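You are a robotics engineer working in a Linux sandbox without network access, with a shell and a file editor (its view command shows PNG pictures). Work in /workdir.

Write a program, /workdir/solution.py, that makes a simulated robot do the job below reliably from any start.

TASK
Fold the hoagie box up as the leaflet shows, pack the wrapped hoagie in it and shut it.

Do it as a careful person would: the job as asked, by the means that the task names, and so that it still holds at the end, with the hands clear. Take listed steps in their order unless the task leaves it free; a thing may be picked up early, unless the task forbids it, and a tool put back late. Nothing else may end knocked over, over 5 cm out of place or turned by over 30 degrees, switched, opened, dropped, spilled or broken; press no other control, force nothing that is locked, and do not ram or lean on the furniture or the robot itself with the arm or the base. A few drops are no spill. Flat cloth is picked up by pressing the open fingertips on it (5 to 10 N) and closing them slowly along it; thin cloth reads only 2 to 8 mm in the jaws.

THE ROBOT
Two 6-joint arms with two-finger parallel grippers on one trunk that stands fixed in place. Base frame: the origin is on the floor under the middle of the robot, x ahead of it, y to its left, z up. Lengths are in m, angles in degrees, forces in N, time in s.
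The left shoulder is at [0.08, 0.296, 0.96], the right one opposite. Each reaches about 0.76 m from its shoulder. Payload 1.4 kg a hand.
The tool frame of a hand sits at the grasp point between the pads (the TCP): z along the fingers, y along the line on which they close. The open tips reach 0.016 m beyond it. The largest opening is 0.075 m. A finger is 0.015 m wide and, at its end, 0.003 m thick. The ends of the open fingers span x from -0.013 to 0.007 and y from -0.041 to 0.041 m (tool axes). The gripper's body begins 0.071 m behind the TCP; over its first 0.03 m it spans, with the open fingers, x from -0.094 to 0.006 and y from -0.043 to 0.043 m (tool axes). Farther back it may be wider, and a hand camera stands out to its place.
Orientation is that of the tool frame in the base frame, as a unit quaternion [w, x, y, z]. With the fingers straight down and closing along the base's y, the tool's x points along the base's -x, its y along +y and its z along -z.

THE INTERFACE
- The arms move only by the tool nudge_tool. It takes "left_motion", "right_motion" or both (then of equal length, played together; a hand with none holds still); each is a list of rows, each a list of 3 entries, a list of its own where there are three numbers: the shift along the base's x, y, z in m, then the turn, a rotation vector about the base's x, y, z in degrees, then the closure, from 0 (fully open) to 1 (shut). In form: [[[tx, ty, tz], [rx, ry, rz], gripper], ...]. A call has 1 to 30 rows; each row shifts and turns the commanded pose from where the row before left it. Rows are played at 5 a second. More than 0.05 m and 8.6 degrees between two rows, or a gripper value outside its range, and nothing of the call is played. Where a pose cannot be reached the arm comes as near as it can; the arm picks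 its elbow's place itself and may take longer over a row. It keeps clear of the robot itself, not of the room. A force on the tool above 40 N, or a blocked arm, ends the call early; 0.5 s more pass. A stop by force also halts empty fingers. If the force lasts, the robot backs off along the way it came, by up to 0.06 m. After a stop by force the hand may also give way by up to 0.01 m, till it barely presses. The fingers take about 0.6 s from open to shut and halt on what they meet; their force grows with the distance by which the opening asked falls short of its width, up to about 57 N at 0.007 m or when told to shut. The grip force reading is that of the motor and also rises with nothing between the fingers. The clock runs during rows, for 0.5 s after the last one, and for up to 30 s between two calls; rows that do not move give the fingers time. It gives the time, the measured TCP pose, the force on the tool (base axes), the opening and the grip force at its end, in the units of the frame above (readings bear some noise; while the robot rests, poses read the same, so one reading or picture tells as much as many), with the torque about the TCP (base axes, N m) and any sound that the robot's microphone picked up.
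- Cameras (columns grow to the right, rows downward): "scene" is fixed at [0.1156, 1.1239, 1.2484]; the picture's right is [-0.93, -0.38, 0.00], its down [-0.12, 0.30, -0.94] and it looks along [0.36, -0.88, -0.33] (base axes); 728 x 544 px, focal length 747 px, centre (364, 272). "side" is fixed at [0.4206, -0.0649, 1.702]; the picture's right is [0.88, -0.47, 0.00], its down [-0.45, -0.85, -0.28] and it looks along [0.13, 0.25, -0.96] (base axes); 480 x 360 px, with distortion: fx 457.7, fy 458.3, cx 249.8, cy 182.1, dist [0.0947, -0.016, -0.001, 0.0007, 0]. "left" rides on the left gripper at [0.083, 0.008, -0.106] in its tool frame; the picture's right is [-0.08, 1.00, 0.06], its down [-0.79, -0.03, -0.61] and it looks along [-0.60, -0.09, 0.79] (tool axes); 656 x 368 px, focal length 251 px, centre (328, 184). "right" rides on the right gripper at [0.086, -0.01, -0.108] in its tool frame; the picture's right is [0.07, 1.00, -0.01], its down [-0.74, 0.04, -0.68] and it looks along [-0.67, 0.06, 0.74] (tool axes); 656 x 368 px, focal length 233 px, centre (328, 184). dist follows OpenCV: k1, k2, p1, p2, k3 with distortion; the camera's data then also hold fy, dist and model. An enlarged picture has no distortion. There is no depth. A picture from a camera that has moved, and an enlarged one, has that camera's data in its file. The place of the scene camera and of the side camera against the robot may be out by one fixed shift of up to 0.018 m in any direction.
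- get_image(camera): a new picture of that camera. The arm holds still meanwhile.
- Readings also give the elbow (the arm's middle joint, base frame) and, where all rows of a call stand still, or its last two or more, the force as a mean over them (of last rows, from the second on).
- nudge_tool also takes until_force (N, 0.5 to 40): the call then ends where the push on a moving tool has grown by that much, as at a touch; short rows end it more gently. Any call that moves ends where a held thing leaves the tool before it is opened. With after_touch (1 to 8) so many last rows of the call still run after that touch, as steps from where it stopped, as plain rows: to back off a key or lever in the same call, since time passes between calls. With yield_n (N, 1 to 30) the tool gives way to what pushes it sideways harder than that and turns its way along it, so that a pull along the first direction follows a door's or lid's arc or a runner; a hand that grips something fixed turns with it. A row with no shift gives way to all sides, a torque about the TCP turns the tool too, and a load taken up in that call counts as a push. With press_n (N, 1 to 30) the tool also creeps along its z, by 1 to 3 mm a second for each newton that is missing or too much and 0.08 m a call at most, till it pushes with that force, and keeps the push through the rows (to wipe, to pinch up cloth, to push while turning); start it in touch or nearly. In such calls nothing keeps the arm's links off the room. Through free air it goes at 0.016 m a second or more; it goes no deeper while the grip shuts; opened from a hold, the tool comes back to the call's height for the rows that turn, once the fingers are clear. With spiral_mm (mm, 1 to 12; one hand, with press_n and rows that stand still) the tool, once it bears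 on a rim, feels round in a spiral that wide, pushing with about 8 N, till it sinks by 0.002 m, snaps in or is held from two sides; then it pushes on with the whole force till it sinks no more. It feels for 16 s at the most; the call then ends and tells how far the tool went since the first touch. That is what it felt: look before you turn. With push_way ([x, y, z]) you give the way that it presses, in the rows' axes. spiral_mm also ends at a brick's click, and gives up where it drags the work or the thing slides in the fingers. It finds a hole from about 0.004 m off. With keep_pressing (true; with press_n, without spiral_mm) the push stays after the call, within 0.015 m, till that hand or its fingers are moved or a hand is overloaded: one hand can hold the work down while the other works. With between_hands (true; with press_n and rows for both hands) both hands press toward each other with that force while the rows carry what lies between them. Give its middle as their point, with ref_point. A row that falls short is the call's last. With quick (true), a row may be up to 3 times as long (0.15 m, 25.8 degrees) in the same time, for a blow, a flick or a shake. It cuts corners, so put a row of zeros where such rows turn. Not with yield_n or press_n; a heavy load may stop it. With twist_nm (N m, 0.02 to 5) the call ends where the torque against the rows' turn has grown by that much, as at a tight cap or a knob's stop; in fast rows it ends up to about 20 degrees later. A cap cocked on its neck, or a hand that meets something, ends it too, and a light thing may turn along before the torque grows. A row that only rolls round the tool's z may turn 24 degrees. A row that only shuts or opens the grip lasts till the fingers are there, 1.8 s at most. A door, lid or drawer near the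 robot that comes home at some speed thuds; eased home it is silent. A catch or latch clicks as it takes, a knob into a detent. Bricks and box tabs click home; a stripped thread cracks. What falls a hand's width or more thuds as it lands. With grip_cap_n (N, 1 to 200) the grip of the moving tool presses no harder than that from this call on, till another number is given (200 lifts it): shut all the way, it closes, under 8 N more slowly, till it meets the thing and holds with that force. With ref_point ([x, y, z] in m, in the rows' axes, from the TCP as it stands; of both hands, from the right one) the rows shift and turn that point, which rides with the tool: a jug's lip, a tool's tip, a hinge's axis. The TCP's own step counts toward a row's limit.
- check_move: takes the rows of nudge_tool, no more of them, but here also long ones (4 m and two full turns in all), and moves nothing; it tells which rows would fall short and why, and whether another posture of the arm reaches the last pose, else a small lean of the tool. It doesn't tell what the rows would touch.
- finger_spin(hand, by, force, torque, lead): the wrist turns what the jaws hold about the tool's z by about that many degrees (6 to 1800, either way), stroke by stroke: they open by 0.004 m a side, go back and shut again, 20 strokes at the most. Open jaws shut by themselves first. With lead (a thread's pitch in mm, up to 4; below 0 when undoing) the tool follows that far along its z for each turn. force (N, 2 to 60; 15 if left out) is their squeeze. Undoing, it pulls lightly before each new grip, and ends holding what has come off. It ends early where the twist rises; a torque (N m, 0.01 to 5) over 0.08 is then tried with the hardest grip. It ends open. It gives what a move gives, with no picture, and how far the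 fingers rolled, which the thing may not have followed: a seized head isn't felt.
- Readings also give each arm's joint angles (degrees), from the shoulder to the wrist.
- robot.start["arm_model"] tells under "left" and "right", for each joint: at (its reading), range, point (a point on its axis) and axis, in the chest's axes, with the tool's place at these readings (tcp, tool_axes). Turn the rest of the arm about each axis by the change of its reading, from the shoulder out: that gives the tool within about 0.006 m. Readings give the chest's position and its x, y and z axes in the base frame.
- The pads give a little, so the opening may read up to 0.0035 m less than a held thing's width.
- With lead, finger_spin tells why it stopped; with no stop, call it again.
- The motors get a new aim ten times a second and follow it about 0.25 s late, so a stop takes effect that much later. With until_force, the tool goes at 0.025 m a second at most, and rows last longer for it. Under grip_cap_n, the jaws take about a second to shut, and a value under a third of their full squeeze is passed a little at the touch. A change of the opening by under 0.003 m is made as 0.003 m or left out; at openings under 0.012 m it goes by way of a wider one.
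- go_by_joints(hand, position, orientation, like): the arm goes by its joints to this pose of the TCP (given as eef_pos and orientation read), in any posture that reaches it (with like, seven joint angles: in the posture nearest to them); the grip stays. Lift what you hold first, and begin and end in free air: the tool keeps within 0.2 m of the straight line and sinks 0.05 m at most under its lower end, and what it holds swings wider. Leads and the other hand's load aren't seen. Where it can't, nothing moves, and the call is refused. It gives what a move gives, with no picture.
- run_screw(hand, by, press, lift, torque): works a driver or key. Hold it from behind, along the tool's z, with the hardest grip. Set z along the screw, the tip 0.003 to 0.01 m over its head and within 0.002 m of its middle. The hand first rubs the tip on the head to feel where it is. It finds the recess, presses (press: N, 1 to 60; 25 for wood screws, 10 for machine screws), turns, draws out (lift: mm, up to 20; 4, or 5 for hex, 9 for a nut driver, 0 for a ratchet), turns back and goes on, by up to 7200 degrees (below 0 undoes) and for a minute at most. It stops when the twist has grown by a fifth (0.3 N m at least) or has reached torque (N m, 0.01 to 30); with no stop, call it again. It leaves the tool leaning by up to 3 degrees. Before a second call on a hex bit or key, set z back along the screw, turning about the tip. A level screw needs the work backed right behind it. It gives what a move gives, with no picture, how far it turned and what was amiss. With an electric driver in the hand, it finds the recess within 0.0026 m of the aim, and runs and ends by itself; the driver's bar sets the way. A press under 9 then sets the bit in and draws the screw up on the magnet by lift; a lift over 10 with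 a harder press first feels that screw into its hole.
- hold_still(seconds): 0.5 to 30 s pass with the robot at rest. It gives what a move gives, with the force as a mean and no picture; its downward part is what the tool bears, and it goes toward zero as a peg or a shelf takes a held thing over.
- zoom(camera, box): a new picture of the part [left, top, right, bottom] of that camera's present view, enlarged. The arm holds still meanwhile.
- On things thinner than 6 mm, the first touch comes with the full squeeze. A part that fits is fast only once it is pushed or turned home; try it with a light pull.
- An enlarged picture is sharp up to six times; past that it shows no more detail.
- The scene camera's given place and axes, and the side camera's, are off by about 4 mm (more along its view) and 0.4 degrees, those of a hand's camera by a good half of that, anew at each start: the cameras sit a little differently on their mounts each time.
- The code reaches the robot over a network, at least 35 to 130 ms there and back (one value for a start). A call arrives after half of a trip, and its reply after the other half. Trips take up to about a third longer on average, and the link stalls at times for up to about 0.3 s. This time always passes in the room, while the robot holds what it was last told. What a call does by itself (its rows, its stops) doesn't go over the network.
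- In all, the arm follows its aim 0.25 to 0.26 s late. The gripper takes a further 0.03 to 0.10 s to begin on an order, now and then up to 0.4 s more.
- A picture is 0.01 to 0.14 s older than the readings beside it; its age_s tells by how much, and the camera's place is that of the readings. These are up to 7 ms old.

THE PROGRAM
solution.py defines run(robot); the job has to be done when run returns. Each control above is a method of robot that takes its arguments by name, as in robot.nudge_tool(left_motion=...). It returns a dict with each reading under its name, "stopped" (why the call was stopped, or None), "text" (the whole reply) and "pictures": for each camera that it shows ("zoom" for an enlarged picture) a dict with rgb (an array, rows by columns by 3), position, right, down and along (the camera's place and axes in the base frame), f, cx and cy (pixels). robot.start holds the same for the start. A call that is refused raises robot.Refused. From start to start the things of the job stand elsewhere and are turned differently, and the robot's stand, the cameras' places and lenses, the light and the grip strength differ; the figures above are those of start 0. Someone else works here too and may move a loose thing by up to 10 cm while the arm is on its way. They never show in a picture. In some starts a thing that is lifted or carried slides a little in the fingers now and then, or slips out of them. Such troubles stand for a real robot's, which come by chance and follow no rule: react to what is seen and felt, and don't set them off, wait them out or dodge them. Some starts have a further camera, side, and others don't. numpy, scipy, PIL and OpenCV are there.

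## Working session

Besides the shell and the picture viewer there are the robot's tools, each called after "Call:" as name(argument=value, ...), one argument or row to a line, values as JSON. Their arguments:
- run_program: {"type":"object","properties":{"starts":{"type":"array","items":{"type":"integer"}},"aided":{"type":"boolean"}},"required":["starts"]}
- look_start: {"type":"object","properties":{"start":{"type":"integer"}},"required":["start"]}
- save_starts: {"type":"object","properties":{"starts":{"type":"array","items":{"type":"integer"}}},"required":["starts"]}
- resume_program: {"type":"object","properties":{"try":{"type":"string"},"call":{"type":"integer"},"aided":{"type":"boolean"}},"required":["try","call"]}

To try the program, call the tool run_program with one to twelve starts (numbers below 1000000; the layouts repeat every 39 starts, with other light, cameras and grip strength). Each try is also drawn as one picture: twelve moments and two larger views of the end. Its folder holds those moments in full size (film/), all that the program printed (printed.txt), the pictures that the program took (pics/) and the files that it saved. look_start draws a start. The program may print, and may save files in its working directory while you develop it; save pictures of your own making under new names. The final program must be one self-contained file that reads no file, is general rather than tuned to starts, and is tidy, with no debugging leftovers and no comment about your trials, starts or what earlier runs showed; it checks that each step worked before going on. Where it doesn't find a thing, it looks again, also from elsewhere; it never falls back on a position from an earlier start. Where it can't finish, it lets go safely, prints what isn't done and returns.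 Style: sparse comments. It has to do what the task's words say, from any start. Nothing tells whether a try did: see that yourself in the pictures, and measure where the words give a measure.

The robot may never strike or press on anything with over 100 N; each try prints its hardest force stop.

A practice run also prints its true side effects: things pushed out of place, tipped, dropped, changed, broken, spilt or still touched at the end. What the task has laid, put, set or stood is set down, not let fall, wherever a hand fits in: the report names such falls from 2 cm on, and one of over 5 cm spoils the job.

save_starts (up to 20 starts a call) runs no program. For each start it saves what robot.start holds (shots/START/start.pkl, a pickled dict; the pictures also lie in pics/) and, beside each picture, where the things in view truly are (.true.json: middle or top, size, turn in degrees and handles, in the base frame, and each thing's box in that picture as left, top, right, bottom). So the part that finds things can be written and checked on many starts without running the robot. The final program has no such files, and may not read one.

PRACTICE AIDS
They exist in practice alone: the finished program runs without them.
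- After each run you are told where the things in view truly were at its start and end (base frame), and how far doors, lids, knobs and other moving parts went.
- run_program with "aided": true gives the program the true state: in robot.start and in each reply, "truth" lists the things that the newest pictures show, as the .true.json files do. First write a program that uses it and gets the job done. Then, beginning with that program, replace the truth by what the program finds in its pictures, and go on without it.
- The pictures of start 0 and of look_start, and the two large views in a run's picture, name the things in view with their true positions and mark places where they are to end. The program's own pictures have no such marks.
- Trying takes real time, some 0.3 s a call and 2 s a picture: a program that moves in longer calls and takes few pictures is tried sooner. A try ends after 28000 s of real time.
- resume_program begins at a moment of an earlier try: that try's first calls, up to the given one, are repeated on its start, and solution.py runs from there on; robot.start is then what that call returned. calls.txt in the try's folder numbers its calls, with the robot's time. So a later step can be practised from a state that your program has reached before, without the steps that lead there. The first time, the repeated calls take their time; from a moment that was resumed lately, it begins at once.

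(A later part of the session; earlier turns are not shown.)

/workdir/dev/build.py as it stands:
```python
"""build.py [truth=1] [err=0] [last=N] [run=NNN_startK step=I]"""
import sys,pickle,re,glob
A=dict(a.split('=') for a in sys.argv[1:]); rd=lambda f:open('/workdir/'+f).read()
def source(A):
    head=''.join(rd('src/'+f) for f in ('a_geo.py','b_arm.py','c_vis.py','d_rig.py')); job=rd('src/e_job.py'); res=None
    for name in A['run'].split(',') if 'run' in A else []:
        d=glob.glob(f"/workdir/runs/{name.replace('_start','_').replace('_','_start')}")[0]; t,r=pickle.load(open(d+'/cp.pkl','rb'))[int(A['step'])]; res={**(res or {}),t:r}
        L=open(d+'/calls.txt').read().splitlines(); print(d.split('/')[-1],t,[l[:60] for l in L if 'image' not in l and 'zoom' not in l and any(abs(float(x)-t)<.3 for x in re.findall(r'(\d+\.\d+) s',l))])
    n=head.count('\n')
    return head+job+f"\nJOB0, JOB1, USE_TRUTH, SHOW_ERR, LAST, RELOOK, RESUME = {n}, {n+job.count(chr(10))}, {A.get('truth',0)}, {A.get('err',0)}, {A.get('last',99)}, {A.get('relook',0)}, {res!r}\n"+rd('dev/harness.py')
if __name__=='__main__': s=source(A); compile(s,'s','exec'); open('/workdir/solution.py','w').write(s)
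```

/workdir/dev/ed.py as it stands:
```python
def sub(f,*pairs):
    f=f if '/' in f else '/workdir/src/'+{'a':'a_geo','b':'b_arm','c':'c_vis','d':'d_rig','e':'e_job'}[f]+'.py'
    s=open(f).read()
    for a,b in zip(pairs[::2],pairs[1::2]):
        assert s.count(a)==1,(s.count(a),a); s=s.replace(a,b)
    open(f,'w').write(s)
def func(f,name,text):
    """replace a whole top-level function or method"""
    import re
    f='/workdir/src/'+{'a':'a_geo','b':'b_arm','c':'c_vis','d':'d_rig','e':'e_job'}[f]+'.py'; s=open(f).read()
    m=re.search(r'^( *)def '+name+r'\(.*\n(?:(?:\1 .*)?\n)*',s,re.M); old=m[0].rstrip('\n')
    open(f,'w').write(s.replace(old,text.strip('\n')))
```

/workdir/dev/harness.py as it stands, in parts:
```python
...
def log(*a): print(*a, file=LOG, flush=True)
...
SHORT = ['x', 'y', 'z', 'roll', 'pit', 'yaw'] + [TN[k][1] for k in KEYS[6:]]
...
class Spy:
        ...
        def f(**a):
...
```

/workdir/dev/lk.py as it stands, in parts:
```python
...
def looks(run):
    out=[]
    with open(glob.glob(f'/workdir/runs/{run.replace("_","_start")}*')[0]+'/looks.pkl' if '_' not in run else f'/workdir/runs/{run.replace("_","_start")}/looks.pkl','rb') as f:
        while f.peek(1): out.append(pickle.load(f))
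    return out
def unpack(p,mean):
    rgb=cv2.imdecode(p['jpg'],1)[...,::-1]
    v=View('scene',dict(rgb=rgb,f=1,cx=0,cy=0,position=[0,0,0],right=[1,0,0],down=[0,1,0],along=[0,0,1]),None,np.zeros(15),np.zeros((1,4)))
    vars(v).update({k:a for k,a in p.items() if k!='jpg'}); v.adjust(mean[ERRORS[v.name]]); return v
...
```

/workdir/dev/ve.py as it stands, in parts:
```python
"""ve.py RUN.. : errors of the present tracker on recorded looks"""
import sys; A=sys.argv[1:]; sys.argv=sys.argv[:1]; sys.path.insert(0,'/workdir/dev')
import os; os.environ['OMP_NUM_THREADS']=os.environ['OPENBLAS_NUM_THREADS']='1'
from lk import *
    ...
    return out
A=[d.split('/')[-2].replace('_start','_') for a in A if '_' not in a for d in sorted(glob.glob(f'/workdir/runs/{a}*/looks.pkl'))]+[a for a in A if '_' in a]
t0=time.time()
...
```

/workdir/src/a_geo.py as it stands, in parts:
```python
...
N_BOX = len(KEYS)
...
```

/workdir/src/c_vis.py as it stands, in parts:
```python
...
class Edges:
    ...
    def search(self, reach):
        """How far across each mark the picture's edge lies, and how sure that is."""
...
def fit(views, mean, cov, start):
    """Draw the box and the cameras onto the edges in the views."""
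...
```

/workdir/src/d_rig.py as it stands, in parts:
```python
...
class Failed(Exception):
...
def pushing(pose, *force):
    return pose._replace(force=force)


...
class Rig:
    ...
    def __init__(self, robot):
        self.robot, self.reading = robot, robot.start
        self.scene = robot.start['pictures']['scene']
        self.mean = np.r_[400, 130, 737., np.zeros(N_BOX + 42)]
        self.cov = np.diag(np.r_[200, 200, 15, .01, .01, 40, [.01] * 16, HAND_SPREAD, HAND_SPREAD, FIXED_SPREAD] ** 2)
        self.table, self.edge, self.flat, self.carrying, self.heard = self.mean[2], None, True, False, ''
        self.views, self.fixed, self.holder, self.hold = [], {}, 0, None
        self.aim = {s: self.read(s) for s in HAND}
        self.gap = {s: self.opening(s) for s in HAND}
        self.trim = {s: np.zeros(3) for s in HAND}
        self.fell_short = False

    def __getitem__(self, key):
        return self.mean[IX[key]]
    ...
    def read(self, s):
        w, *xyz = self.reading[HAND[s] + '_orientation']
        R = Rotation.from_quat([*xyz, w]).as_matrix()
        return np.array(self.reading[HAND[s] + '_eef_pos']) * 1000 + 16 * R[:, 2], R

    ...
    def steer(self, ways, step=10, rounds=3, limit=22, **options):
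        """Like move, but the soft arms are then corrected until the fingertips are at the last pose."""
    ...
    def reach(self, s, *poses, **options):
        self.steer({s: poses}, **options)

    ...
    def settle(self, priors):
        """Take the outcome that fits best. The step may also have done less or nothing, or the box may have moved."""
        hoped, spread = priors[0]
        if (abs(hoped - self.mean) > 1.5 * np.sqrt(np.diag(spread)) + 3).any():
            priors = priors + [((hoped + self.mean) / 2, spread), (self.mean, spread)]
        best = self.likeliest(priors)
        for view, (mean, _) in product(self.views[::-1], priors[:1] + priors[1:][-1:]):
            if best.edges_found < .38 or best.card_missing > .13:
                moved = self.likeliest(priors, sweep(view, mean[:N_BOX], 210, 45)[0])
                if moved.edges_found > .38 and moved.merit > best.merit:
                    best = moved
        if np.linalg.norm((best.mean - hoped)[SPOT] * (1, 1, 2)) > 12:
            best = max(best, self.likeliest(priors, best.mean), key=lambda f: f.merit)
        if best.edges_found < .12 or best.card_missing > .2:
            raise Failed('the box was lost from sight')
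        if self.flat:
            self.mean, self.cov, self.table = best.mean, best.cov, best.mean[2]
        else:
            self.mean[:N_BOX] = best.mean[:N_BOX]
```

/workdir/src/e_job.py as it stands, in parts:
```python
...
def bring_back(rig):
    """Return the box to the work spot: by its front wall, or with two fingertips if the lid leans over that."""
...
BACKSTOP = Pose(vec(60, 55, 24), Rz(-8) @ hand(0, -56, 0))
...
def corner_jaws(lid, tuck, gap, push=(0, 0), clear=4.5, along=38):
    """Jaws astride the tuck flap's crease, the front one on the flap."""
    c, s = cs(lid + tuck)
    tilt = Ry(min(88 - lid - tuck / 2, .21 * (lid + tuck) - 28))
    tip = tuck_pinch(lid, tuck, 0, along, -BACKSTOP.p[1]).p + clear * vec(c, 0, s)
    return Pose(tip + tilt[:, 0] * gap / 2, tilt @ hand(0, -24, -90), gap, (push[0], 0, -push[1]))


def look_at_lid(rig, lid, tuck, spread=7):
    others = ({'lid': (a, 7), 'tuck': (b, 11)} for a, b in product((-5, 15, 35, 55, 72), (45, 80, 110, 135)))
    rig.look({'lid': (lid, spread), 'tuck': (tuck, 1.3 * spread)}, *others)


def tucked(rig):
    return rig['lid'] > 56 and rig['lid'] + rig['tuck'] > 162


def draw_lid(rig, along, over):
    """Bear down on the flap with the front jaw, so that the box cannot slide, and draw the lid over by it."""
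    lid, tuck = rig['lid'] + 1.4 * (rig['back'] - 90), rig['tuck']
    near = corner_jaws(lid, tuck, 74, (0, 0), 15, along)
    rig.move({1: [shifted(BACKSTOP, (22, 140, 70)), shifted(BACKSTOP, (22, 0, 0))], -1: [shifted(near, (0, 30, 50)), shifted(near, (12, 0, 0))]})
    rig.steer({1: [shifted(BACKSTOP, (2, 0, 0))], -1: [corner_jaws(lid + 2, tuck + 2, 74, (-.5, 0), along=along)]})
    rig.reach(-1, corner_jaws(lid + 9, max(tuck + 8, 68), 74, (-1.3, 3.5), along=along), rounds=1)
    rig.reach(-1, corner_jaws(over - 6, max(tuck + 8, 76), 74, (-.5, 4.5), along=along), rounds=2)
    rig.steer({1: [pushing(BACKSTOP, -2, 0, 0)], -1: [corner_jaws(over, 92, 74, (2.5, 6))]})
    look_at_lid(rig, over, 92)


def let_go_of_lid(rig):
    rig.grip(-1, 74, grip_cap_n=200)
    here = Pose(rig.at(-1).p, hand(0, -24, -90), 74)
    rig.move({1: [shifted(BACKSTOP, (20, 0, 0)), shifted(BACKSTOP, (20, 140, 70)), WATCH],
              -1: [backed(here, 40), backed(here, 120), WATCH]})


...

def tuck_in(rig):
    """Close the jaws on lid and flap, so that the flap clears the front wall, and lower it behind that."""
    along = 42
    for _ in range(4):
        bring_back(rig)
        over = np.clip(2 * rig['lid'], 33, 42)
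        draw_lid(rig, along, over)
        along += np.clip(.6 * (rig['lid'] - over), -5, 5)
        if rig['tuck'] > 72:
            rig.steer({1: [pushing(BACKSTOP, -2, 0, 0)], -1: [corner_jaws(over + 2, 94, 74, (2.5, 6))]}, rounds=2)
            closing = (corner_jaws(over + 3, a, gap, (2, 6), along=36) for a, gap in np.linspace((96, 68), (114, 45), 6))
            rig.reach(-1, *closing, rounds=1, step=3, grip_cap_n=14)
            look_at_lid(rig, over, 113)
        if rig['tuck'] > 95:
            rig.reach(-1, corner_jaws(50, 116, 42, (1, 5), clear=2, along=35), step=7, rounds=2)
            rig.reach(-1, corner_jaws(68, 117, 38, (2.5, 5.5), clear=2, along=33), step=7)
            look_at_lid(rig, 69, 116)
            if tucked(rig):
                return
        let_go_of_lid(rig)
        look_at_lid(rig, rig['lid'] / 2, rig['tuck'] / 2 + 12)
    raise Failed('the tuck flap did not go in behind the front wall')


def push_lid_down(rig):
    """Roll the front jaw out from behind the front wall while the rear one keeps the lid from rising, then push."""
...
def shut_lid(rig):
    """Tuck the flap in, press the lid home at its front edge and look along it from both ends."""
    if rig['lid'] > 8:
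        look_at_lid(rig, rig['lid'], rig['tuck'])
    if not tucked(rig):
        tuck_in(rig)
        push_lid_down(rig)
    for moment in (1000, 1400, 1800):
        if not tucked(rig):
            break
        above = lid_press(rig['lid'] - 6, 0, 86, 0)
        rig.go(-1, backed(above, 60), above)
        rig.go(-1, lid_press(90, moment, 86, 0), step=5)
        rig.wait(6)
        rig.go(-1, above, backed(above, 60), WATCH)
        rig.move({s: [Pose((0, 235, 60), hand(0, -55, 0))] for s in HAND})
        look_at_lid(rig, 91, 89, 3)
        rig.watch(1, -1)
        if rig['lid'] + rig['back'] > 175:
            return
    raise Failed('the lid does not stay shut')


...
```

```bash
cd /workdir && cat > dev/sum.py <<'E'
"""sum.py RUNPREFIX.. : result line and notable lines"""
import sys,glob,re
for d in sorted(d for a in sys.argv[1:] for d in glob.glob(f'/workdir/runs/{a}*/log.txt')):
    L=open(d).read().splitlines(); step=''; o=[]
    for l in L[:-1]:
        if l[0]=='[': step=l.split()[0]
        if re.search('RAISE|SHORT|STOP',l) and 'left the' not in l or re.search('HEARD',l) and 'click' not in l: o.append(step+l.strip()[:70])
    print(d.split('/')[-2],L[-1][:300],f"looks {sum('#' in l for l in L)}",' | '.join(o)[:600])
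E
python - <<'E'
import sys; sys.path.insert(0,'dev')
from ed import *
sub('e','''corner_jaws(over, 92, 74, (2.5, 6))]})''','''corner_jaws(over, 92, 74, (3, 6.5))]}, rounds=2)''')
func('e','tuck_in','''
def tuck_in(rig):
    """Close the jaws on lid and flap, so that the flap clears the front wall, and lower it behind that."""
    along = 46
    for _ in range(4):
        bring_back(rig)
        over = np.clip(2 * rig['lid'], 29, 40)
        draw_lid(rig, along, over)
        along += np.clip(.6 * (rig['lid'] - over), -6, 5)
        if rig['tuck'] > 72:
            rig.steer({1: [pushing(BACKSTOP, -2, 0, 0)], -1: [corner_jaws(over + 1, 95, 74, (3, 6.5))]}, rounds=2)
            closing = (corner_jaws(over + 2, a, gap, (3, 6.5), along=36) for a, gap in np.linspace((97, 68), (114, 45), 6))
            rig.reach(-1, *closing, rounds=1, step=3, grip_cap_n=14)
            look_at_lid(rig, over, 111)
        if rig['tuck'] > 92:
            gap = np.interp(rig['tuck'], (100, 118), (36, 44))
            rig.reach(-1, corner_jaws(over + 6, 115, gap + 1, (2.5, 6), 3, 36), corner_jaws(48, 116, gap, (1.5, 5.5), 2, 35), step=5, rounds=2)
            rig.reach(-1, corner_jaws(68, 117, gap - 4, (2.5, 5.5), 2, 33), step=7)
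            look_at_lid(rig, 69, 116)
            if tucked(rig):
                return
        let_go_of_lid(rig)
        look_at_lid(rig, rig['lid'] / 2, rig['tuck'] / 2 + 12)
    raise Failed('the tuck flap did not go in behind the front wall')
''')
E
python dev/build.py truth=0 err=1 run=093_89,093_92,093_94,093_88 step=13
```

```text
093_start89 634.6 ['519 634.6 s nudge_tool']
093_start92 615.2 ['502 615.2 s nudge_tool']
093_start94 602.9 ['487 602.9 s nudge_tool']
093_start88 631.5 ['507 631.5 s nudge_tool']
```

Call:
resume_program(
  try="093_start89",
  call=519,
  aided=true,
)

```text
start 89: the program ran to its end; ended at 722 s after 44 calls; force stops 0; side effects: none; picture: runs/096_start89/film.png
truly, at the start (base frame, m): hoagie box middle [0.4, 0.027, 0.732], turned -113.0 degrees; wrapped hoagie middle [0.602, -0.233, 0.753], turned -24.0 degrees; hoagie box inside top [0.404, 0.025, 0.734], turned -113.0 degrees; hoagie box front wall middle [0.324, 0.059, 0.732], turned to -0.0 degrees (shut 90.0, open 0.0); hoagie box left front ear middle [0.377, 0.183, 0.732], turned to -0.0 degrees (shut 90.0, open 0.0); hoagie box left outer wall middle [0.457, 0.162, 0.732], turned to -0.0 degrees (shut 90.0, open 0.0); hoagie box right front ear middle [0.272, -0.066, 0.732], turned to -0.0 degrees (shut 90.0, open 0.0); hoagie box left wall top middle [0.47, 0.193, 0.732], turned to 0.0 degrees (shut 90.0, open 0.0); hoagie box right inner wall middle [0.317, -0.17, 0.732], turned to 0.0 degrees (shut 90.0, open 0.0); hoagie box back wall middle [0.477, -0.006, 0.732], turned to -0.0 degrees (shut 90.0, open 0.0); hoagie box right wall top middle [0.33, -0.139, 0.732], turned to 0.0 degrees (shut 90.0, open 0.0); hoagie box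 right outer wall middle [0.343, -0.108, 0.732], turned to 0.0 degrees (shut 90.0, open 0.0); hoagie box left back ear middle [0.528, 0.12, 0.732], turned to 0.0 degrees (shut 90.0, open 0.0); hoagie box left inner wall middle [0.483, 0.224, 0.732], turned to 0.0 degrees (shut 90.0, open 0.0); hoagie box right back ear middle [0.422, -0.13, 0.732], turned to 0.0 degrees (shut 90.0, open 0.0); hoagie box right lid wing middle [0.502, -0.154, 0.732], turned to 0.0 degrees (shut 90.0, open 0.0)
truly, at the end (base frame, m): hoagie box middle [0.381, 0.004, 0.732], turned -87.0 degrees; wrapped hoagie middle [0.38, -0.001, 0.756], turned 91.0 degrees; hoagie box right wall top middle [0.387, -0.108, 0.794], turned to 81.3 degrees (shut 90.0, open 0.0); hoagie box left wall top middle [0.375, 0.117, 0.794], turned to 80.8 degrees (shut 90.0, open 0.0); hoagie box right outer wall middle [0.387, -0.112, 0.763], turned to 89.6 degrees (shut 90.0, open 0.0); hoagie box right inner wall middle [0.386, -0.104, 0.764], turned to 98.0 degrees (shut 90.0, open 0.0); hoagie box right lid wing middle [0.387, -0.098, 0.769], turned to 94.6 degrees (shut 90.0, open 0.0); hoagie box left outer wall middle [0.375, 0.12, 0.763], turned to 89.6 degrees (shut 90.0, open 0.0); hoagie box left inner wall middle [0.375, 0.113, 0.764], turned to 98.5 degrees (shut 90.0, open 0.0); hoagie box left lid wing middle [0.377, 0.107, 0.769], turned to 94.6 degrees (shut 90.0, open 0.0); hoagie box lid middle [0.381, 0.004, 0.791], turned to 91.5 degrees (shut 90.0, open 0.0); hoagie box front wall middle [0.328, 0.002, 0.763], turned to 89.3 degrees (shut 90.0, open 0.0); hoagie box tuck flap middle [0.331, 0.002, 0.761], turned to 88.1 degrees (shut 90.0, open 0.0); hoagie box back wall middle [0.433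, 0.007, 0.763], turned to 91.1 degrees (shut 90.0, open 0.0)
truly, parts that move: hoagie box front wall turns from 90 (shut) to 0 (open) degrees: -0 at the start, -0 to 89.5 on the way, 89.3 at the end; hoagie box left front ear turns from 90 (shut) to 0 (open) degrees: -0 at the start, -0 to 89.5 on the way, 89.5 at the end; hoagie box left outer wall turns from 90 (shut) to 0 (open) degrees: -0 at the start, -0 to 89.6 on the way, 89.6 at the end; hoagie box right front ear turns from 90 (shut) to 0 (open) degrees: -0 at the start, -0 to 89.5 on the way, 89.5 at the end; hoagie box left wall top turns from 90 (shut) to 0 (open) degrees: 0 at the start, 0 to 80.8 on the way, 80.8 at the end; hoagie box right inner wall turns from 90 (shut) to 0 (open) degrees: 0 at the start, 0 to 98 on the way, 98 at the end; hoagie box back wall turns from 90 (shut) to 0 (open) degrees: -0 at the start, -0 to 91.3 on the way, 91.1 at the end; hoagie box right wall top turns from 90 (shut) to 0 (open) degrees: 0 at the start, 0 to 81.3 on the way, 81.3 at the end
```

Call:
resume_program(
  try="093_start94",
  call=487,
  aided=true,
)

```text
start 94: the program ran to its end; ended at 766 s after 47 calls; force stops 1, the hardest at 47 N; side effects: none; picture: runs/097_start94/film.png
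truly, at the start (base frame, m): hoagie box middle [0.368, 0.145, 0.738], turned -83.0 degrees; wrapped hoagie middle [0.571, -0.091, 0.759], turned -8.0 degrees; hoagie box inside top [0.372, 0.146, 0.74], turned -83.0 degrees; hoagie box left outer wall middle [0.35, 0.291, 0.738], turned to -0.0 degrees (shut 90.0, open 0.0); hoagie box back wall middle [0.451, 0.156, 0.738], turned to -0.0 degrees (shut 90.0, open 0.0); hoagie box left back ear middle [0.432, 0.29, 0.738], turned to 0.0 degrees (shut 90.0, open 0.0); hoagie box front wall middle [0.286, 0.135, 0.738], turned to -0.0 degrees (shut 90.0, open 0.0); hoagie box left front ear middle [0.27, 0.27, 0.738], turned to -0.0 degrees (shut 90.0, open 0.0); hoagie box left wall top middle [0.346, 0.324, 0.738], turned to 0.0 degrees (shut 90.0, open 0.0); hoagie box left inner wall middle [0.342, 0.357, 0.738], turned to 0.0 degrees (shut 90.0, open 0.0); hoagie box lid middle [0.532, 0.166, 0.738], turned to -0.0 degrees (shut 90.0, open 0.0); hoagie box left lid wing middle [0.516, 0.292, 0.738], turned to 0.0 degrees (shut 90.0, open 0.0); hoagie box right outer wall middle [0.387, 0.0, 0.738], turned to 0.0 degrees (shut 90.0, open 0.0); hoagie box right back ear middle [0.466, 0.021, 0.738], turned to 0.0 degrees (shut 90.0, open 0.0); hoagie box right front ear middle [0.304, 0.001, 0.738], turned to -0.0 degrees (shut 90.0, open 0.0); hoagie box tuck flap middle [0.609, 0.176, 0.738], turned to -0.0 degrees (shut 90.0, open 0.0)
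truly, at the end (base frame, m): hoagie box middle [0.423, -0.171, 0.738], turned -115.0 degrees; wrapped hoagie middle [0.624, -0.185, 0.76], turned 10.0 degrees; hoagie box inside top [0.427, -0.173, 0.74], turned -115.0 degrees; hoagie box right lid wing middle [0.425, -0.311, 0.85], turned to 0.0 degrees (shut 90.0, open 0.0); hoagie box left wall top middle [0.471, -0.069, 0.8], turned to 80.1 degrees (shut 90.0, open 0.0); hoagie box right back ear middle [0.401, -0.29, 0.767], turned to 77.9 degrees (shut 90.0, open 0.0); hoagie box right front ear middle [0.347, -0.264, 0.768], turned to 79.3 degrees (shut 90.0, open 0.0); hoagie box left lid wing middle [0.531, -0.081, 0.85], turned to 1.9 degrees (shut 90.0, open 0.0); hoagie box right inner wall middle [0.334, -0.365, 0.739], turned to 0.7 degrees (shut 90.0, open 0.0); hoagie box right wall top middle [0.348, -0.334, 0.739], turned to 0.7 degrees (shut 90.0, open 0.0); hoagie box left front ear middle [0.444, -0.056, 0.768], turned to 89.5 degrees (shut 90.0, open 0.0); hoagie box right outer wall middle [0.362, -0.304, 0.739], turned to 0.0 degrees (shut 90.0, open 0.0); hoagie box left outer wall middle [0.472, -0.066, 0.769], turned to 89.6 degrees (shut 90.0, open 0.0); hoagie box left inner wall middle [0.469, -0.072, 0.771], turned to 99.1 degrees (shut 90.0, open 0.0); hoagie box left back ear middle [0.497, -0.081, 0.767], turned to 89.5 degrees (shut 90.0, open 0.0); hoagie box lid middle [0.478, -0.196, 0.85], turned to -10.4 degrees (shut 90.0, open 0.0)
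truly, parts that move: hoagie box left outer wall turns from 90 (shut) to 0 (open) degrees: -0 at the start, -6.6 to 90.4 on the way, 89.6 at the end; hoagie box back wall turns from 90 (shut) to 0 (open) degrees: -0 at the start, -0.4 to 158 on the way, 90.8 at the end; hoagie box left back ear turns from 90 (shut) to 0 (open) degrees: 0 at the start, -68.5 to 152.9 on the way, 89.5 at the end; hoagie box front wall turns from 90 (shut) to 0 (open) degrees: -0 at the start, -6.2 to 107.3 on the way, 89.3 at the end; hoagie box left front ear turns from 90 (shut) to 0 (open) degrees: -0 at the start, -0 to 152.8 on the way, 89.5 at the end; hoagie box left wall top turns from 90 (shut) to 0 (open) degrees: 0 at the start, -2.8 to 97.5 on the way, 80.1 at the end; hoagie box left inner wall turns from 90 (shut) to 0 (open) degrees: 0 at the start, 0 to 110 on the way, 99.1 at the end; hoagie box lid turns from 90 (shut) to 0 (open) degrees: -0 at the start, -28.8 to 8.4 on the way, -10.4 at the end
```

```bash
cd /workdir && python dev/tk.py 096 097; python dev/sum.py 096 097
```

```text
096_89 -7,49 a44/7 | 5,70 a42/6 u-3 | 24,78 a39/6 u-3 | 28,102 a34/4 u-3 | 31,100 a36/5 u-3 | 29,113 a39/3 b35/5 g48 u-3 | 44,122 a38/5 b34/2 g41 u-4 | 68,124 a32/5 b31/2 g36 u-3
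097_94 -10,1 a57/-110 u13 | -10,1 a16/-141 u13 | -10,1 a-20/-179 u13 | -10,1 a-40/-158 u13 | -10,1 a-33/-83 u4 | -10,1 a-33/-76 b4/-40 g47 u4 | -10,1 a-55/-86 b21/-60 g44 u4 | -10,1 a-84/-87 b47/-74 g41 u4
096_start89 ALL DONE 722s looks 5 
097_start94 ALL DONE 766s looks 5 [13]SHORT draw_lid:778 left   2: joint 4 at its end (1 is at the shoulder) | [13]SHORT push_lid_down:828 right  2: joint 4 at its end (1 is at the shou
```

```bash
cd /workdir && python dev/ve.py 097_94 096_89 | cut -c1-130; cat > dev/q.py <<'E'
"""q.py RUN..: distribution of fit quality"""
import sys; A=sys.argv[1:]; sys.argv=sys.argv[:1]; sys.path.insert(0,'/workdir/dev')
import os; os.environ['OMP_NUM_THREADS']=os.environ['OPENBLAS_NUM_THREADS']='1'
from lk import *
import multiprocessing as mp, collections
cv2.setNumThreads(1)
def one(run):
    out=[]
    for i,r in enumerate(looks(run)):
        if r['kind']!='box': continue
        x=r['mean'].copy(); x[:N_BOX]=r['est']; f=fit([unpack(p,r['mean']) for p in r['views']],x,r['cov'],x)
        out.append((r['where'].split(':')[0],f[3],f[4]))
    return out
A=[d.split('/')[-2].replace('_start','_') for a in A if '_' not in a for d in sorted(glob.glob(f'/workdir/runs/{a}*/looks.pkl'))]+[a for a in A if '_' in a]
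G=collections.defaultdict(list)
for o in mp.Pool(2).imap(one,A):
    for w,a,b in o: G[w].append((a,b))
for w,v in G.items():
    v=np.array(v); print(w,len(v),'%.2f %.2f %.2f | %.2f'%(*np.percentile(v[:,0],[0,5,50]),v[:,1].max()))
E
python dev/q.py 091 093_79 093_81 093_83 093_84 093_85 093_87 093_88 093_91 093_92 093_95
```

```text
097_94#0 look_at_lid 0.45/0.02/92 x448+7 z733+7 L-10+95 T1+144 lw2+89 rfe79+11 rbe78+12 rw0+96
097_94#1 look_at_lid 0.48/0.00/69 x437+13 y-111-12 z733+7 L-10+99 T1+110 lw2+88 rfe79+11 rbe78+12 rw0+96
097_94#2 look_at_lid 0.49/0.00/23 x437+6 y-111-12 z733+7 L-10+99 T1+132 lw2+87 rfe79+11 rbe78+12 rw0+95
097_94#3 look_at_lid 0.40/0.04/69 z733+7 L-10+98 T1+123 lw2+86 rfe79+11 rbe78+12 rw0+95 ro0+91 rt1+79 ri1+98
097_94#4 look_at_lid 0.36/0.05/161 y-166+8 z733+7 lw2+86 rfe79+11 rbe78+12 rw0+95 ro0+90 rt1+79 ri1+98
096_89#0 look_at_lid 0.69/0.03/23 
096_89#1 look_at_lid 0.68/0.03/21 T115-6
096_89#2 look_at_lid 0.68/0.01/23 
096_89#3 look_at_lid 0.70/0.00/23 L92-7
096_89#4 look_at_lid 0.66/0.00/21 
81 s
survey 162 0.54 0.60 0.67 | 0.12
take_blank 36 0.30 0.38 0.57 | 0.08
drag 90 0.52 0.55 0.62 | 0.04
start_back_wall 36 0.41 0.43 0.53 | 0.01
fold_back_wall 36 0.34 0.38 0.50 | 0.01
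rock_back 18 0.51 0.52 0.56 | 0.00
take_front 146 0.52 0.56 0.63 | 0.01
flatten_wing 18 0.59 0.60 0.65 | 0.01
fold_back_ear 72 0.54 0.56 0.61 | 0.03
fold_ear 72 0.54 0.57 0.61 | 0.03
leave_front 70 0.51 0.61 0.65 | 0.01
start_side_wall 70 0.47 0.49 0.58 | 0.04
right_back_wall 20 0.56 0.58 0.62 | 0.01
lock_side_wall 150 0.48 0.57 0.62 | 0.01
pack 55 0.59 0.62 0.66 | 0.11
fold_wings 17 0.65 0.66 0.68 | 0.07
fold_tuck 17 0.61 0.61 0.65 | 0.11
look_at_lid 106 0.56 0.59 0.67 | 0.09
perform 5 0.63 0.63 0.66 | 0.06
```

```bash
cd /workdir && python - <<'E'
import sys; sys.path.insert(0,'dev')
from ed import *
sub('d',"            if best.edges_found < .38 or best.card_missing > .13:","            if best.edges_found < (.5 if self.fixed else .38) or best.card_missing > .13:",
"        self.fell_short = False\n\n    def __getitem__","        self.fell_short, self.match = False, 0\n\n    def __getitem__",
"        if self.flat:\n            self.mean, self.cov, self.table = best","        self.match = best.edges_found\n        if self.flat:\n            self.mean, self.cov, self.table = best")
sub('e',"        if rig['lid'] + rig['back'] > 175:","        if rig['lid'] + rig['back'] > 175 and rig.match > .48:")
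E
Q=1 python dev/dry2.py 8 2>&1 | tail -5; python dev/build.py truth=0 err=1
```

```text
    for i,(name,*a) in enumerate(STEPS): D['step']=i; perform(rig,*a)
                                                      ~~~~~~~^^^^^^^^
  File "s", line 1632, in perform
  File "s", line 1589, in shut_lid
Failed: the lid does not stay shut
```

Call:
run_program(
  starts=[136,137,141,142,144,145,148,149,150,151,153,154],
  aided=true,
)

```text
start 136: the simulator could not run this start; take another

start 137: the simulator could not run this start; take another

start 141: the simulator could not run this start; take another

start 142: the simulator could not run this start; take another

start 144: the simulator could not run this start; take another

start 145: the simulator could not run this start; take another

start 148: the simulator could not run this start; take another

start 149: the simulator could not run this start; take another

start 150: the simulator could not run this start; take another

start 151: the simulator could not run this start; take another

start 153: the simulator could not run this start; take another

start 154: the simulator could not run this start; take another
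```

```bash
cd /workdir && python dev/sum.py 098; python dev/tk.py 098 | cut -c1-260
```

```text
(no output)
```

```bash
cd /workdir; df -h . /tmp | tail -2; du -sh runs; ls runs | tail -3; grep -n "settle\|def look" dev/dry2.py | cut -c1-160
```

```text
/dev/vda        252G  7.6G   74G  10% /
/dev/vda        252G  7.6G   74G  10% /
6.0G	runs
095_start92
096_start89
097_start94
55:def look(self,expected={},*a,**k):
```

```bash
cd /workdir && sed -i '55a\    self.match=1' dev/dry2.py && Q=1 python dev/dry2.py 8 2>&1 | tail -3
```

```text
8 time 491
```

Call:
run_program(
  starts=[175],
  aided=true,
)

```text
start 175: the program ran to its end; ended at 744 s after 612 calls; force stops 0; side effects: none; picture: runs/099_start175/film.png
truly, at the start (base frame, m): hoagie box middle [0.368, 0.121, 0.745], turned -70.0 degrees; wrapped hoagie middle [0.613, -0.093, 0.766], turned 7.0 degrees; hoagie box inside top [0.371, 0.122, 0.746], turned -70.0 degrees; hoagie box right front ear middle [0.337, -0.034, 0.745], turned to -0.0 degrees (shut 90.0, open 0.0); hoagie box left outer wall middle [0.318, 0.259, 0.745], turned to -0.0 degrees (shut 90.0, open 0.0); hoagie box back wall middle [0.446, 0.149, 0.745], turned to -0.0 degrees (shut 90.0, open 0.0); hoagie box left back ear middle [0.398, 0.276, 0.745], turned to 0.0 degrees (shut 90.0, open 0.0); hoagie box front wall middle [0.29, 0.093, 0.745], turned to -0.0 degrees (shut 90.0, open 0.0); hoagie box right wall top middle [0.429, -0.049, 0.745], turned to 0.0 degrees (shut 90.0, open 0.0); hoagie box right outer wall middle [0.417, -0.017, 0.745], turned to 0.0 degrees (shut 90.0, open 0.0); hoagie box left front ear middle [0.245, 0.221, 0.745], turned to -0.0 degrees (shut 90.0, open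 0.0); hoagie box right inner wall middle [0.44, -0.08, 0.745], turned to 0.0 degrees (shut 90.0, open 0.0); hoagie box left wall top middle [0.306, 0.291, 0.745], turned to 0.0 degrees (shut 90.0, open 0.0); hoagie box left inner wall middle [0.295, 0.322, 0.745], turned to 0.0 degrees (shut 90.0, open 0.0); hoagie box lid middle [0.522, 0.177, 0.745], turned to -0.0 degrees (shut 90.0, open 0.0); hoagie box left lid wing middle [0.479, 0.296, 0.745], turned to 0.0 degrees (shut 90.0, open 0.0)
truly, at the end (base frame, m): hoagie box middle [0.379, -0.002, 0.745], turned -86.0 degrees; wrapped hoagie middle [0.385, 0.003, 0.769], turned 94.0 degrees; hoagie box inside top [0.383, -0.002, 0.746], turned -86.0 degrees; hoagie box right wall top middle [0.387, -0.115, 0.806], turned to 80.3 degrees (shut 90.0, open 0.0); hoagie box left wall top middle [0.371, 0.11, 0.806], turned to 80.6 degrees (shut 90.0, open 0.0); hoagie box right outer wall middle [0.387, -0.118, 0.775], turned to 89.6 degrees (shut 90.0, open 0.0); hoagie box left outer wall middle [0.37, 0.113, 0.775], turned to 89.6 degrees (shut 90.0, open 0.0); hoagie box right front ear middle [0.357, -0.117, 0.774], turned to 89.5 degrees (shut 90.0, open 0.0); hoagie box right inner wall middle [0.387, -0.111, 0.777], turned to 99.0 degrees (shut 90.0, open 0.0); hoagie box left front ear middle [0.341, 0.108, 0.774], turned to 89.5 degrees (shut 90.0, open 0.0); hoagie box left inner wall middle [0.371, 0.106, 0.777], turned to 98.7 degrees (shut 90.0, open 0.0); hoagie box right lid wing middle [0.387, -0.104, 0.781], turned to 97.5 degrees (shut 90.0, open 0.0); hoagie box right back ear middle [0.416, -0.113, 0.773], turned to 89.5 degrees (shut 90.0, open 0.0); hoagie box lid middle [0.379, -0.002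, 0.803], turned to 91.5 degrees (shut 90.0, open 0.0); hoagie box front wall middle [0.326, -0.006, 0.775], turned to 89.3 degrees (shut 90.0, open 0.0); hoagie box tuck flap middle [0.329, -0.006, 0.774], turned to 88.1 degrees (shut 90.0, open 0.0)
truly, parts that move: hoagie box right front ear turns from 90 (shut) to 0 (open) degrees: -0 at the start, -0 to 149.8 on the way, 89.5 at the end; hoagie box left outer wall turns from 90 (shut) to 0 (open) degrees: -0 at the start, -7.8 to 90.4 on the way, 89.6 at the end; hoagie box back wall turns from 90 (shut) to 0 (open) degrees: -0 at the start, -0.5 to 157.1 on the way, 91.1 at the end; hoagie box left back ear turns from 90 (shut) to 0 (open) degrees: 0 at the start, -63.9 to 144.2 on the way, 89.5 at the end; hoagie box front wall turns from 90 (shut) to 0 (open) degrees: -0 at the start, -6.2 to 107.3 on the way, 89.3 at the end; hoagie box right wall top turns from 90 (shut) to 0 (open) degrees: 0 at the start, -2.5 to 97.7 on the way, 80.3 at the end; hoagie box right outer wall turns from 90 (shut) to 0 (open) degrees: 0 at the start, -4.8 to 90.2 on the way, 89.6 at the end; hoagie box left front ear turns from 90 (shut) to 0 (open) degrees: -0 at the start, -0 to 148.4 on the way, 89.5 at the end
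```

Call:
run_program(
  starts=[176,180,181,183,184,187,188,189,190,192,193],
  aided=true,
)

```text
start 176: the program ran to its end; ended at 746 s after 568 calls; force stops 0; side effects: none; picture: runs/100_start176/film.png
truly, at the start (base frame, m): hoagie box middle [0.459, 0.083, 0.743], turned -98.0 degrees; wrapped hoagie middle [0.659, -0.16, 0.764], turned 31.0 degrees; hoagie box inside top [0.463, 0.082, 0.745], turned -98.0 degrees; hoagie box right front ear middle [0.36, -0.041, 0.743], turned to -0.0 degrees (shut 90.0, open 0.0); hoagie box right inner wall middle [0.43, -0.129, 0.743], turned to 0.0 degrees (shut 90.0, open 0.0); hoagie box right wall top middle [0.435, -0.096, 0.743], turned to 0.0 degrees (shut 90.0, open 0.0); hoagie box right outer wall middle [0.439, -0.063, 0.743], turned to 0.0 degrees (shut 90.0, open 0.0); hoagie box right back ear middle [0.521, -0.063, 0.743], turned to 0.0 degrees (shut 90.0, open 0.0); hoagie box front wall middle [0.377, 0.094, 0.743], turned to -0.0 degrees (shut 90.0, open 0.0); hoagie box left front ear middle [0.396, 0.228, 0.743], turned to -0.0 degrees (shut 90.0, open 0.0); hoagie box left inner wall middle [0.487, 0.294, 0.743], turned to 0.0 degrees (shut 90.0, open 0.0); hoagie box right lid wing middle [0.605, -0.065, 0.743], turned to 0.0 degrees (shut 90.0, open 0.0); hoagie box back wall middle [0.541, 0.071, 0.743], turned to -0.0 degrees (shut 90.0, open 0.0); hoagie box left wall top middle [0.483, 0.261, 0.743], turned to 0.0 degrees (shut 90.0, open 0.0); hoagie box left outer wall middle [0.478, 0.228, 0.743], turned to -0.0 degrees (shut 90.0, open 0.0)
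truly, at the end (base frame, m): hoagie box middle [0.388, 0.002, 0.743], turned -90.0 degrees; wrapped hoagie middle [0.391, 0.003, 0.767], turned 89.0 degrees; hoagie box inside top [0.392, 0.002, 0.745], turned -90.0 degrees; hoagie box right wall top middle [0.389, -0.111, 0.805], turned to 80.2 degrees (shut 90.0, open 0.0); hoagie box left wall top middle [0.388, 0.115, 0.805], turned to 80.6 degrees (shut 90.0, open 0.0); hoagie box right outer wall middle [0.389, -0.114, 0.774], turned to 89.6 degrees (shut 90.0, open 0.0); hoagie box right front ear middle [0.36, -0.111, 0.773], turned to 89.5 degrees (shut 90.0, open 0.0); hoagie box right inner wall middle [0.389, -0.107, 0.775], turned to 99.0 degrees (shut 90.0, open 0.0); hoagie box left outer wall middle [0.388, 0.118, 0.774], turned to 89.6 degrees (shut 90.0, open 0.0); hoagie box left front ear middle [0.358, 0.115, 0.773], turned to 89.5 degrees (shut 90.0, open 0.0); hoagie box right lid wing middle [0.391, -0.1, 0.78], turned to 95.9 degrees (shut 90.0, open 0.0); hoagie box left inner wall middle [0.388, 0.111, 0.775], turned to 98.6 degrees (shut 90.0, open 0.0); hoagie box left lid wing middle [0.389, 0.104, 0.78], turned to 96.2 degrees (shut 90.0, open 0.0); hoagie box right back ear middle [0.418, -0.11, 0.772], turned to 89.5 degrees (shut 90.0, open 0.0); hoagie box left back ear middle [0.416, 0.115, 0.772], turned to 89.5 degrees (shut 90.0, open 0.0); hoagie box lid middle [0.389, 0.002, 0.802], turned to 91.5 degrees (shut 90.0, open 0.0)
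truly, parts that move: hoagie box right front ear turns from 90 (shut) to 0 (open) degrees: -0 at the start, -0 to 148 on the way, 89.5 at the end; hoagie box right inner wall turns from 90 (shut) to 0 (open) degrees: 0 at the start, 0 to 110.4 on the way, 99 at the end; hoagie box right wall top turns from 90 (shut) to 0 (open) degrees: 0 at the start, -1.1 to 92 on the way, 80.2 at the end; hoagie box right outer wall turns from 90 (shut) to 0 (open) degrees: 0 at the start, -3.6 to 90 on the way, 89.6 at the end; hoagie box right back ear turns from 90 (shut) to 0 (open) degrees: 0 at the start, -77 to 143.4 on the way, 89.5 at the end; hoagie box front wall turns from 90 (shut) to 0 (open) degrees: -0 at the start, -7.6 to 107.1 on the way, 89.3 at the end; hoagie box left front ear turns from 90 (shut) to 0 (open) degrees: -0 at the start, -0 to 149.5 on the way, 89.5 at the end; hoagie box left inner wall turns from 90 (shut) to 0 (open) degrees: 0 at the start, -1 to 108.2 on the way, 98.6 at the end

start 180: the program ran to its end; ended at 751 s after 562 calls; force stops 0; side effects: box hoagie on the floor; picture: runs/100_start180/film.png
truly, at the start (base frame, m): hoagie box middle [0.432, 0.239, 0.739], turned -97.0 degrees; wrapped hoagie middle [0.584, -0.005, 0.76], turned -1.0 degrees; hoagie box inside top [0.436, 0.239, 0.74], turned -97.0 degrees; hoagie box front wall middle [0.35, 0.25, 0.739], turned to -0.0 degrees (shut 90.0, open 0.0); hoagie box left front ear middle [0.369, 0.384, 0.739], turned to -0.0 degrees (shut 90.0, open 0.0); hoagie box right front ear middle [0.334, 0.115, 0.739], turned to -0.0 degrees (shut 90.0, open 0.0); hoagie box left outer wall middle [0.451, 0.384, 0.739], turned to -0.0 degrees (shut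 90.0, open 0.0); hoagie box left wall top middle [0.455, 0.418, 0.739], turned to 0.0 degrees (shut 90.0, open 0.0); hoagie box right outer wall middle [0.413, 0.094, 0.739], turned to 0.0 degrees (shut 90.0, open 0.0); hoagie box left inner wall middle [0.46, 0.451, 0.739], turned to 0.0 degrees (shut 90.0, open 0.0); hoagie box back wall middle [0.515, 0.228, 0.739], turned to -0.0 degrees (shut 90.0, open 0.0); hoagie box right wall top middle [0.409, 0.06, 0.739], turned to 0.0 degrees (shut 90.0, open 0.0); hoagie box left back ear middle [0.53, 0.363, 0.739], turned to 0.0 degrees (shut 90.0, open 0.0); hoagie box right inner wall middle [0.405, 0.027, 0.739], turned to 0.0 degrees (shut 90.0, open 0.0); hoagie box right back ear middle [0.495, 0.094, 0.739], turned to 0.0 degrees (shut 90.0, open 0.0); hoagie box lid middle [0.595, 0.218, 0.739], turned to -0.0 degrees (shut 90.0, open 0.0)
truly, at the end (base frame, m): hoagie box middle [0.211, 0.003, 0.107], turned -70.0 degrees; wrapped hoagie middle [0.418, 0.098, 0.02], turned 109.0 degrees; hoagie box inside top [0.212, 0.004, 0.103], turned -70.0 degrees
truly, parts that move: hoagie box front wall turns from 90 (shut) to 0 (open) degrees: -0 at the start, -7 to 107.2 on the way, 89.5 at the end; hoagie box left front ear turns from 90 (shut) to 0 (open) degrees: -0 at the start, -0 to 145.8 on the way, 89.5 at the end; hoagie box right front ear turns from 90 (shut) to 0 (open) degrees: -0 at the start, -0 to 153.1 on the way, 89.5 at the end; hoagie box left outer wall turns from 90 (shut) to 0 (open) degrees: -0 at the start, -7.6 to 90.4 on the way, 89.6 at the end; hoagie box left wall top turns from 90 (shut) to 0 (open) degrees: 0 at the start, -0.6 to 85.4 on the way, 81.9 at the end; hoagie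 box right outer wall turns from 90 (shut) to 0 (open) degrees: 0 at the start, -4.2 to 90.4 on the way, 89.6 at the end; hoagie box left inner wall turns from 90 (shut) to 0 (open) degrees: 0 at the start, 0 to 108.7 on the way, 97.3 at the end; hoagie box back wall turns from 90 (shut) to 0 (open) degrees: -0 at the start, -0.5 to 160.8 on the way, 90.6 at the end

start 181: the program ran to its end; ended at 763 s after 609 calls; force stops 1, the hardest at 40 N; side effects: box hoagie broken; picture: runs/100_start181/film.png
truly, at the start (base frame, m): hoagie box middle [0.437, 0.144, 0.737], turned -91.0 degrees; wrapped hoagie middle [0.618, -0.092, 0.758], turned -17.0 degrees; hoagie box inside top [0.441, 0.144, 0.739], turned -91.0 degrees; hoagie box front wall middle [0.354, 0.145, 0.737], turned to -0.0 degrees (shut 90.0, open 0.0); hoagie box left front ear middle [0.357, 0.281, 0.737], turned to -0.0 degrees (shut 90.0, open 0.0); hoagie box left outer wall middle [0.439, 0.291, 0.737], turned to -0.0 degrees (shut 90.0, open 0.0); hoagie box right front ear middle [0.354, 0.01, 0.737], turned to -0.0 degrees (shut 90.0, open 0.0); hoagie box left wall top middle [0.439, 0.325, 0.737], turned to 0.0 degrees (shut 90.0, open 0.0); hoagie box left inner wall middle [0.44, 0.358, 0.737], turned to 0.0 degrees (shut 90.0, open 0.0); hoagie box back wall middle [0.52, 0.143, 0.737], turned to -0.0 degrees (shut 90.0, open 0.0); hoagie box right outer wall middle [0.436, -0.002, 0.737], turned to 0.0 degrees (shut 90.0, open 0.0); hoagie box left back ear middle [0.52, 0.279, 0.737], turned to 0.0 degrees (shut 90.0, open 0.0); hoagie box right wall top middle [0.435, -0.036, 0.737], turned to 0.0 degrees (shut 90.0, open 0.0); hoagie box right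 back ear middle [0.517, 0.008, 0.737], turned to 0.0 degrees (shut 90.0, open 0.0); hoagie box right inner wall middle [0.435, -0.069, 0.737], turned to 0.0 degrees (shut 90.0, open 0.0); hoagie box lid middle [0.602, 0.142, 0.737], turned to -0.0 degrees (shut 90.0, open 0.0)
truly, at the end (base frame, m): hoagie box middle [0.389, 0.009, 0.737], turned -89.0 degrees; wrapped hoagie middle [0.39, 0.003, 0.761], turned 90.0 degrees; hoagie box inside top [0.393, 0.009, 0.739], turned -89.0 degrees; hoagie box right wall top middle [0.39, -0.103, 0.799], turned to 80.8 degrees (shut 90.0, open 0.0); hoagie box left wall top middle [0.387, 0.122, 0.799], turned to 81.1 degrees (shut 90.0, open 0.0); hoagie box right outer wall middle [0.39, -0.107, 0.768], turned to 89.6 degrees (shut 90.0, open 0.0); hoagie box left outer wall middle [0.387, 0.125, 0.768], turned to 89.6 degrees (shut 90.0, open 0.0); hoagie box right front ear middle [0.361, -0.104, 0.767], turned to 89.5 degrees (shut 90.0, open 0.0); hoagie box left front ear middle [0.357, 0.122, 0.767], turned to 89.5 degrees (shut 90.0, open 0.0); hoagie box right inner wall middle [0.39, -0.1, 0.769], turned to 98.4 degrees (shut 90.0, open 0.0); hoagie box left inner wall middle [0.387, 0.118, 0.769], turned to 98.1 degrees (shut 90.0, open 0.0); hoagie box right lid wing middle [0.391, -0.093, 0.774], turned to 96.4 degrees (shut 90.0, open 0.0); hoagie box left lid wing middle [0.388, 0.11, 0.774], turned to 99.4 degrees (shut 90.0, open 0.0); hoagie box right back ear middle [0.419, -0.103, 0.766], turned to 89.5 degrees (shut 90.0, open 0.0); hoagie box left back ear middle [0.416, 0.122, 0.766], turned to 89.5 degrees (shut 90.0, open 0.0); hoagie box lid middle [0.389, 0.009, 0.796], turned to 91.5 degrees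 (shut 90.0, open 0.0)
truly, parts that move: hoagie box front wall turns from 90 (shut) to 0 (open) degrees: -0 at the start, -5.2 to 107.1 on the way, 89.3 at the end; hoagie box left front ear turns from 90 (shut) to 0 (open) degrees: -0 at the start, -0 to 148.7 on the way, 89.5 at the end; hoagie box left outer wall turns from 90 (shut) to 0 (open) degrees: -0 at the start, -4.6 to 90 on the way, 89.6 at the end; hoagie box right front ear turns from 90 (shut) to 0 (open) degrees: -0 at the start, -0 to 145.6 on the way, 89.5 at the end; hoagie box left wall top turns from 90 (shut) to 0 (open) degrees: 0 at the start, -4.1 to 92.2 on the way, 81.1 at the end; hoagie box left inner wall turns from 90 (shut) to 0 (open) degrees: 0 at the start, -0.9 to 109.1 on the way, 98.1 at the end; hoagie box back wall turns from 90 (shut) to 0 (open) degrees: -0 at the start, -1.8 to 160.7 on the way, 91.1 at the end; hoagie box right outer wall turns from 90 (shut) to 0 (open) degrees: 0 at the start, -3.5 to 90 on the way, 89.6 at the end

start 183: the program ran to its end; ended at 747 s after 551 calls; force stops 0; side effects: box hoagie broken; picture: runs/100_start183/film.png
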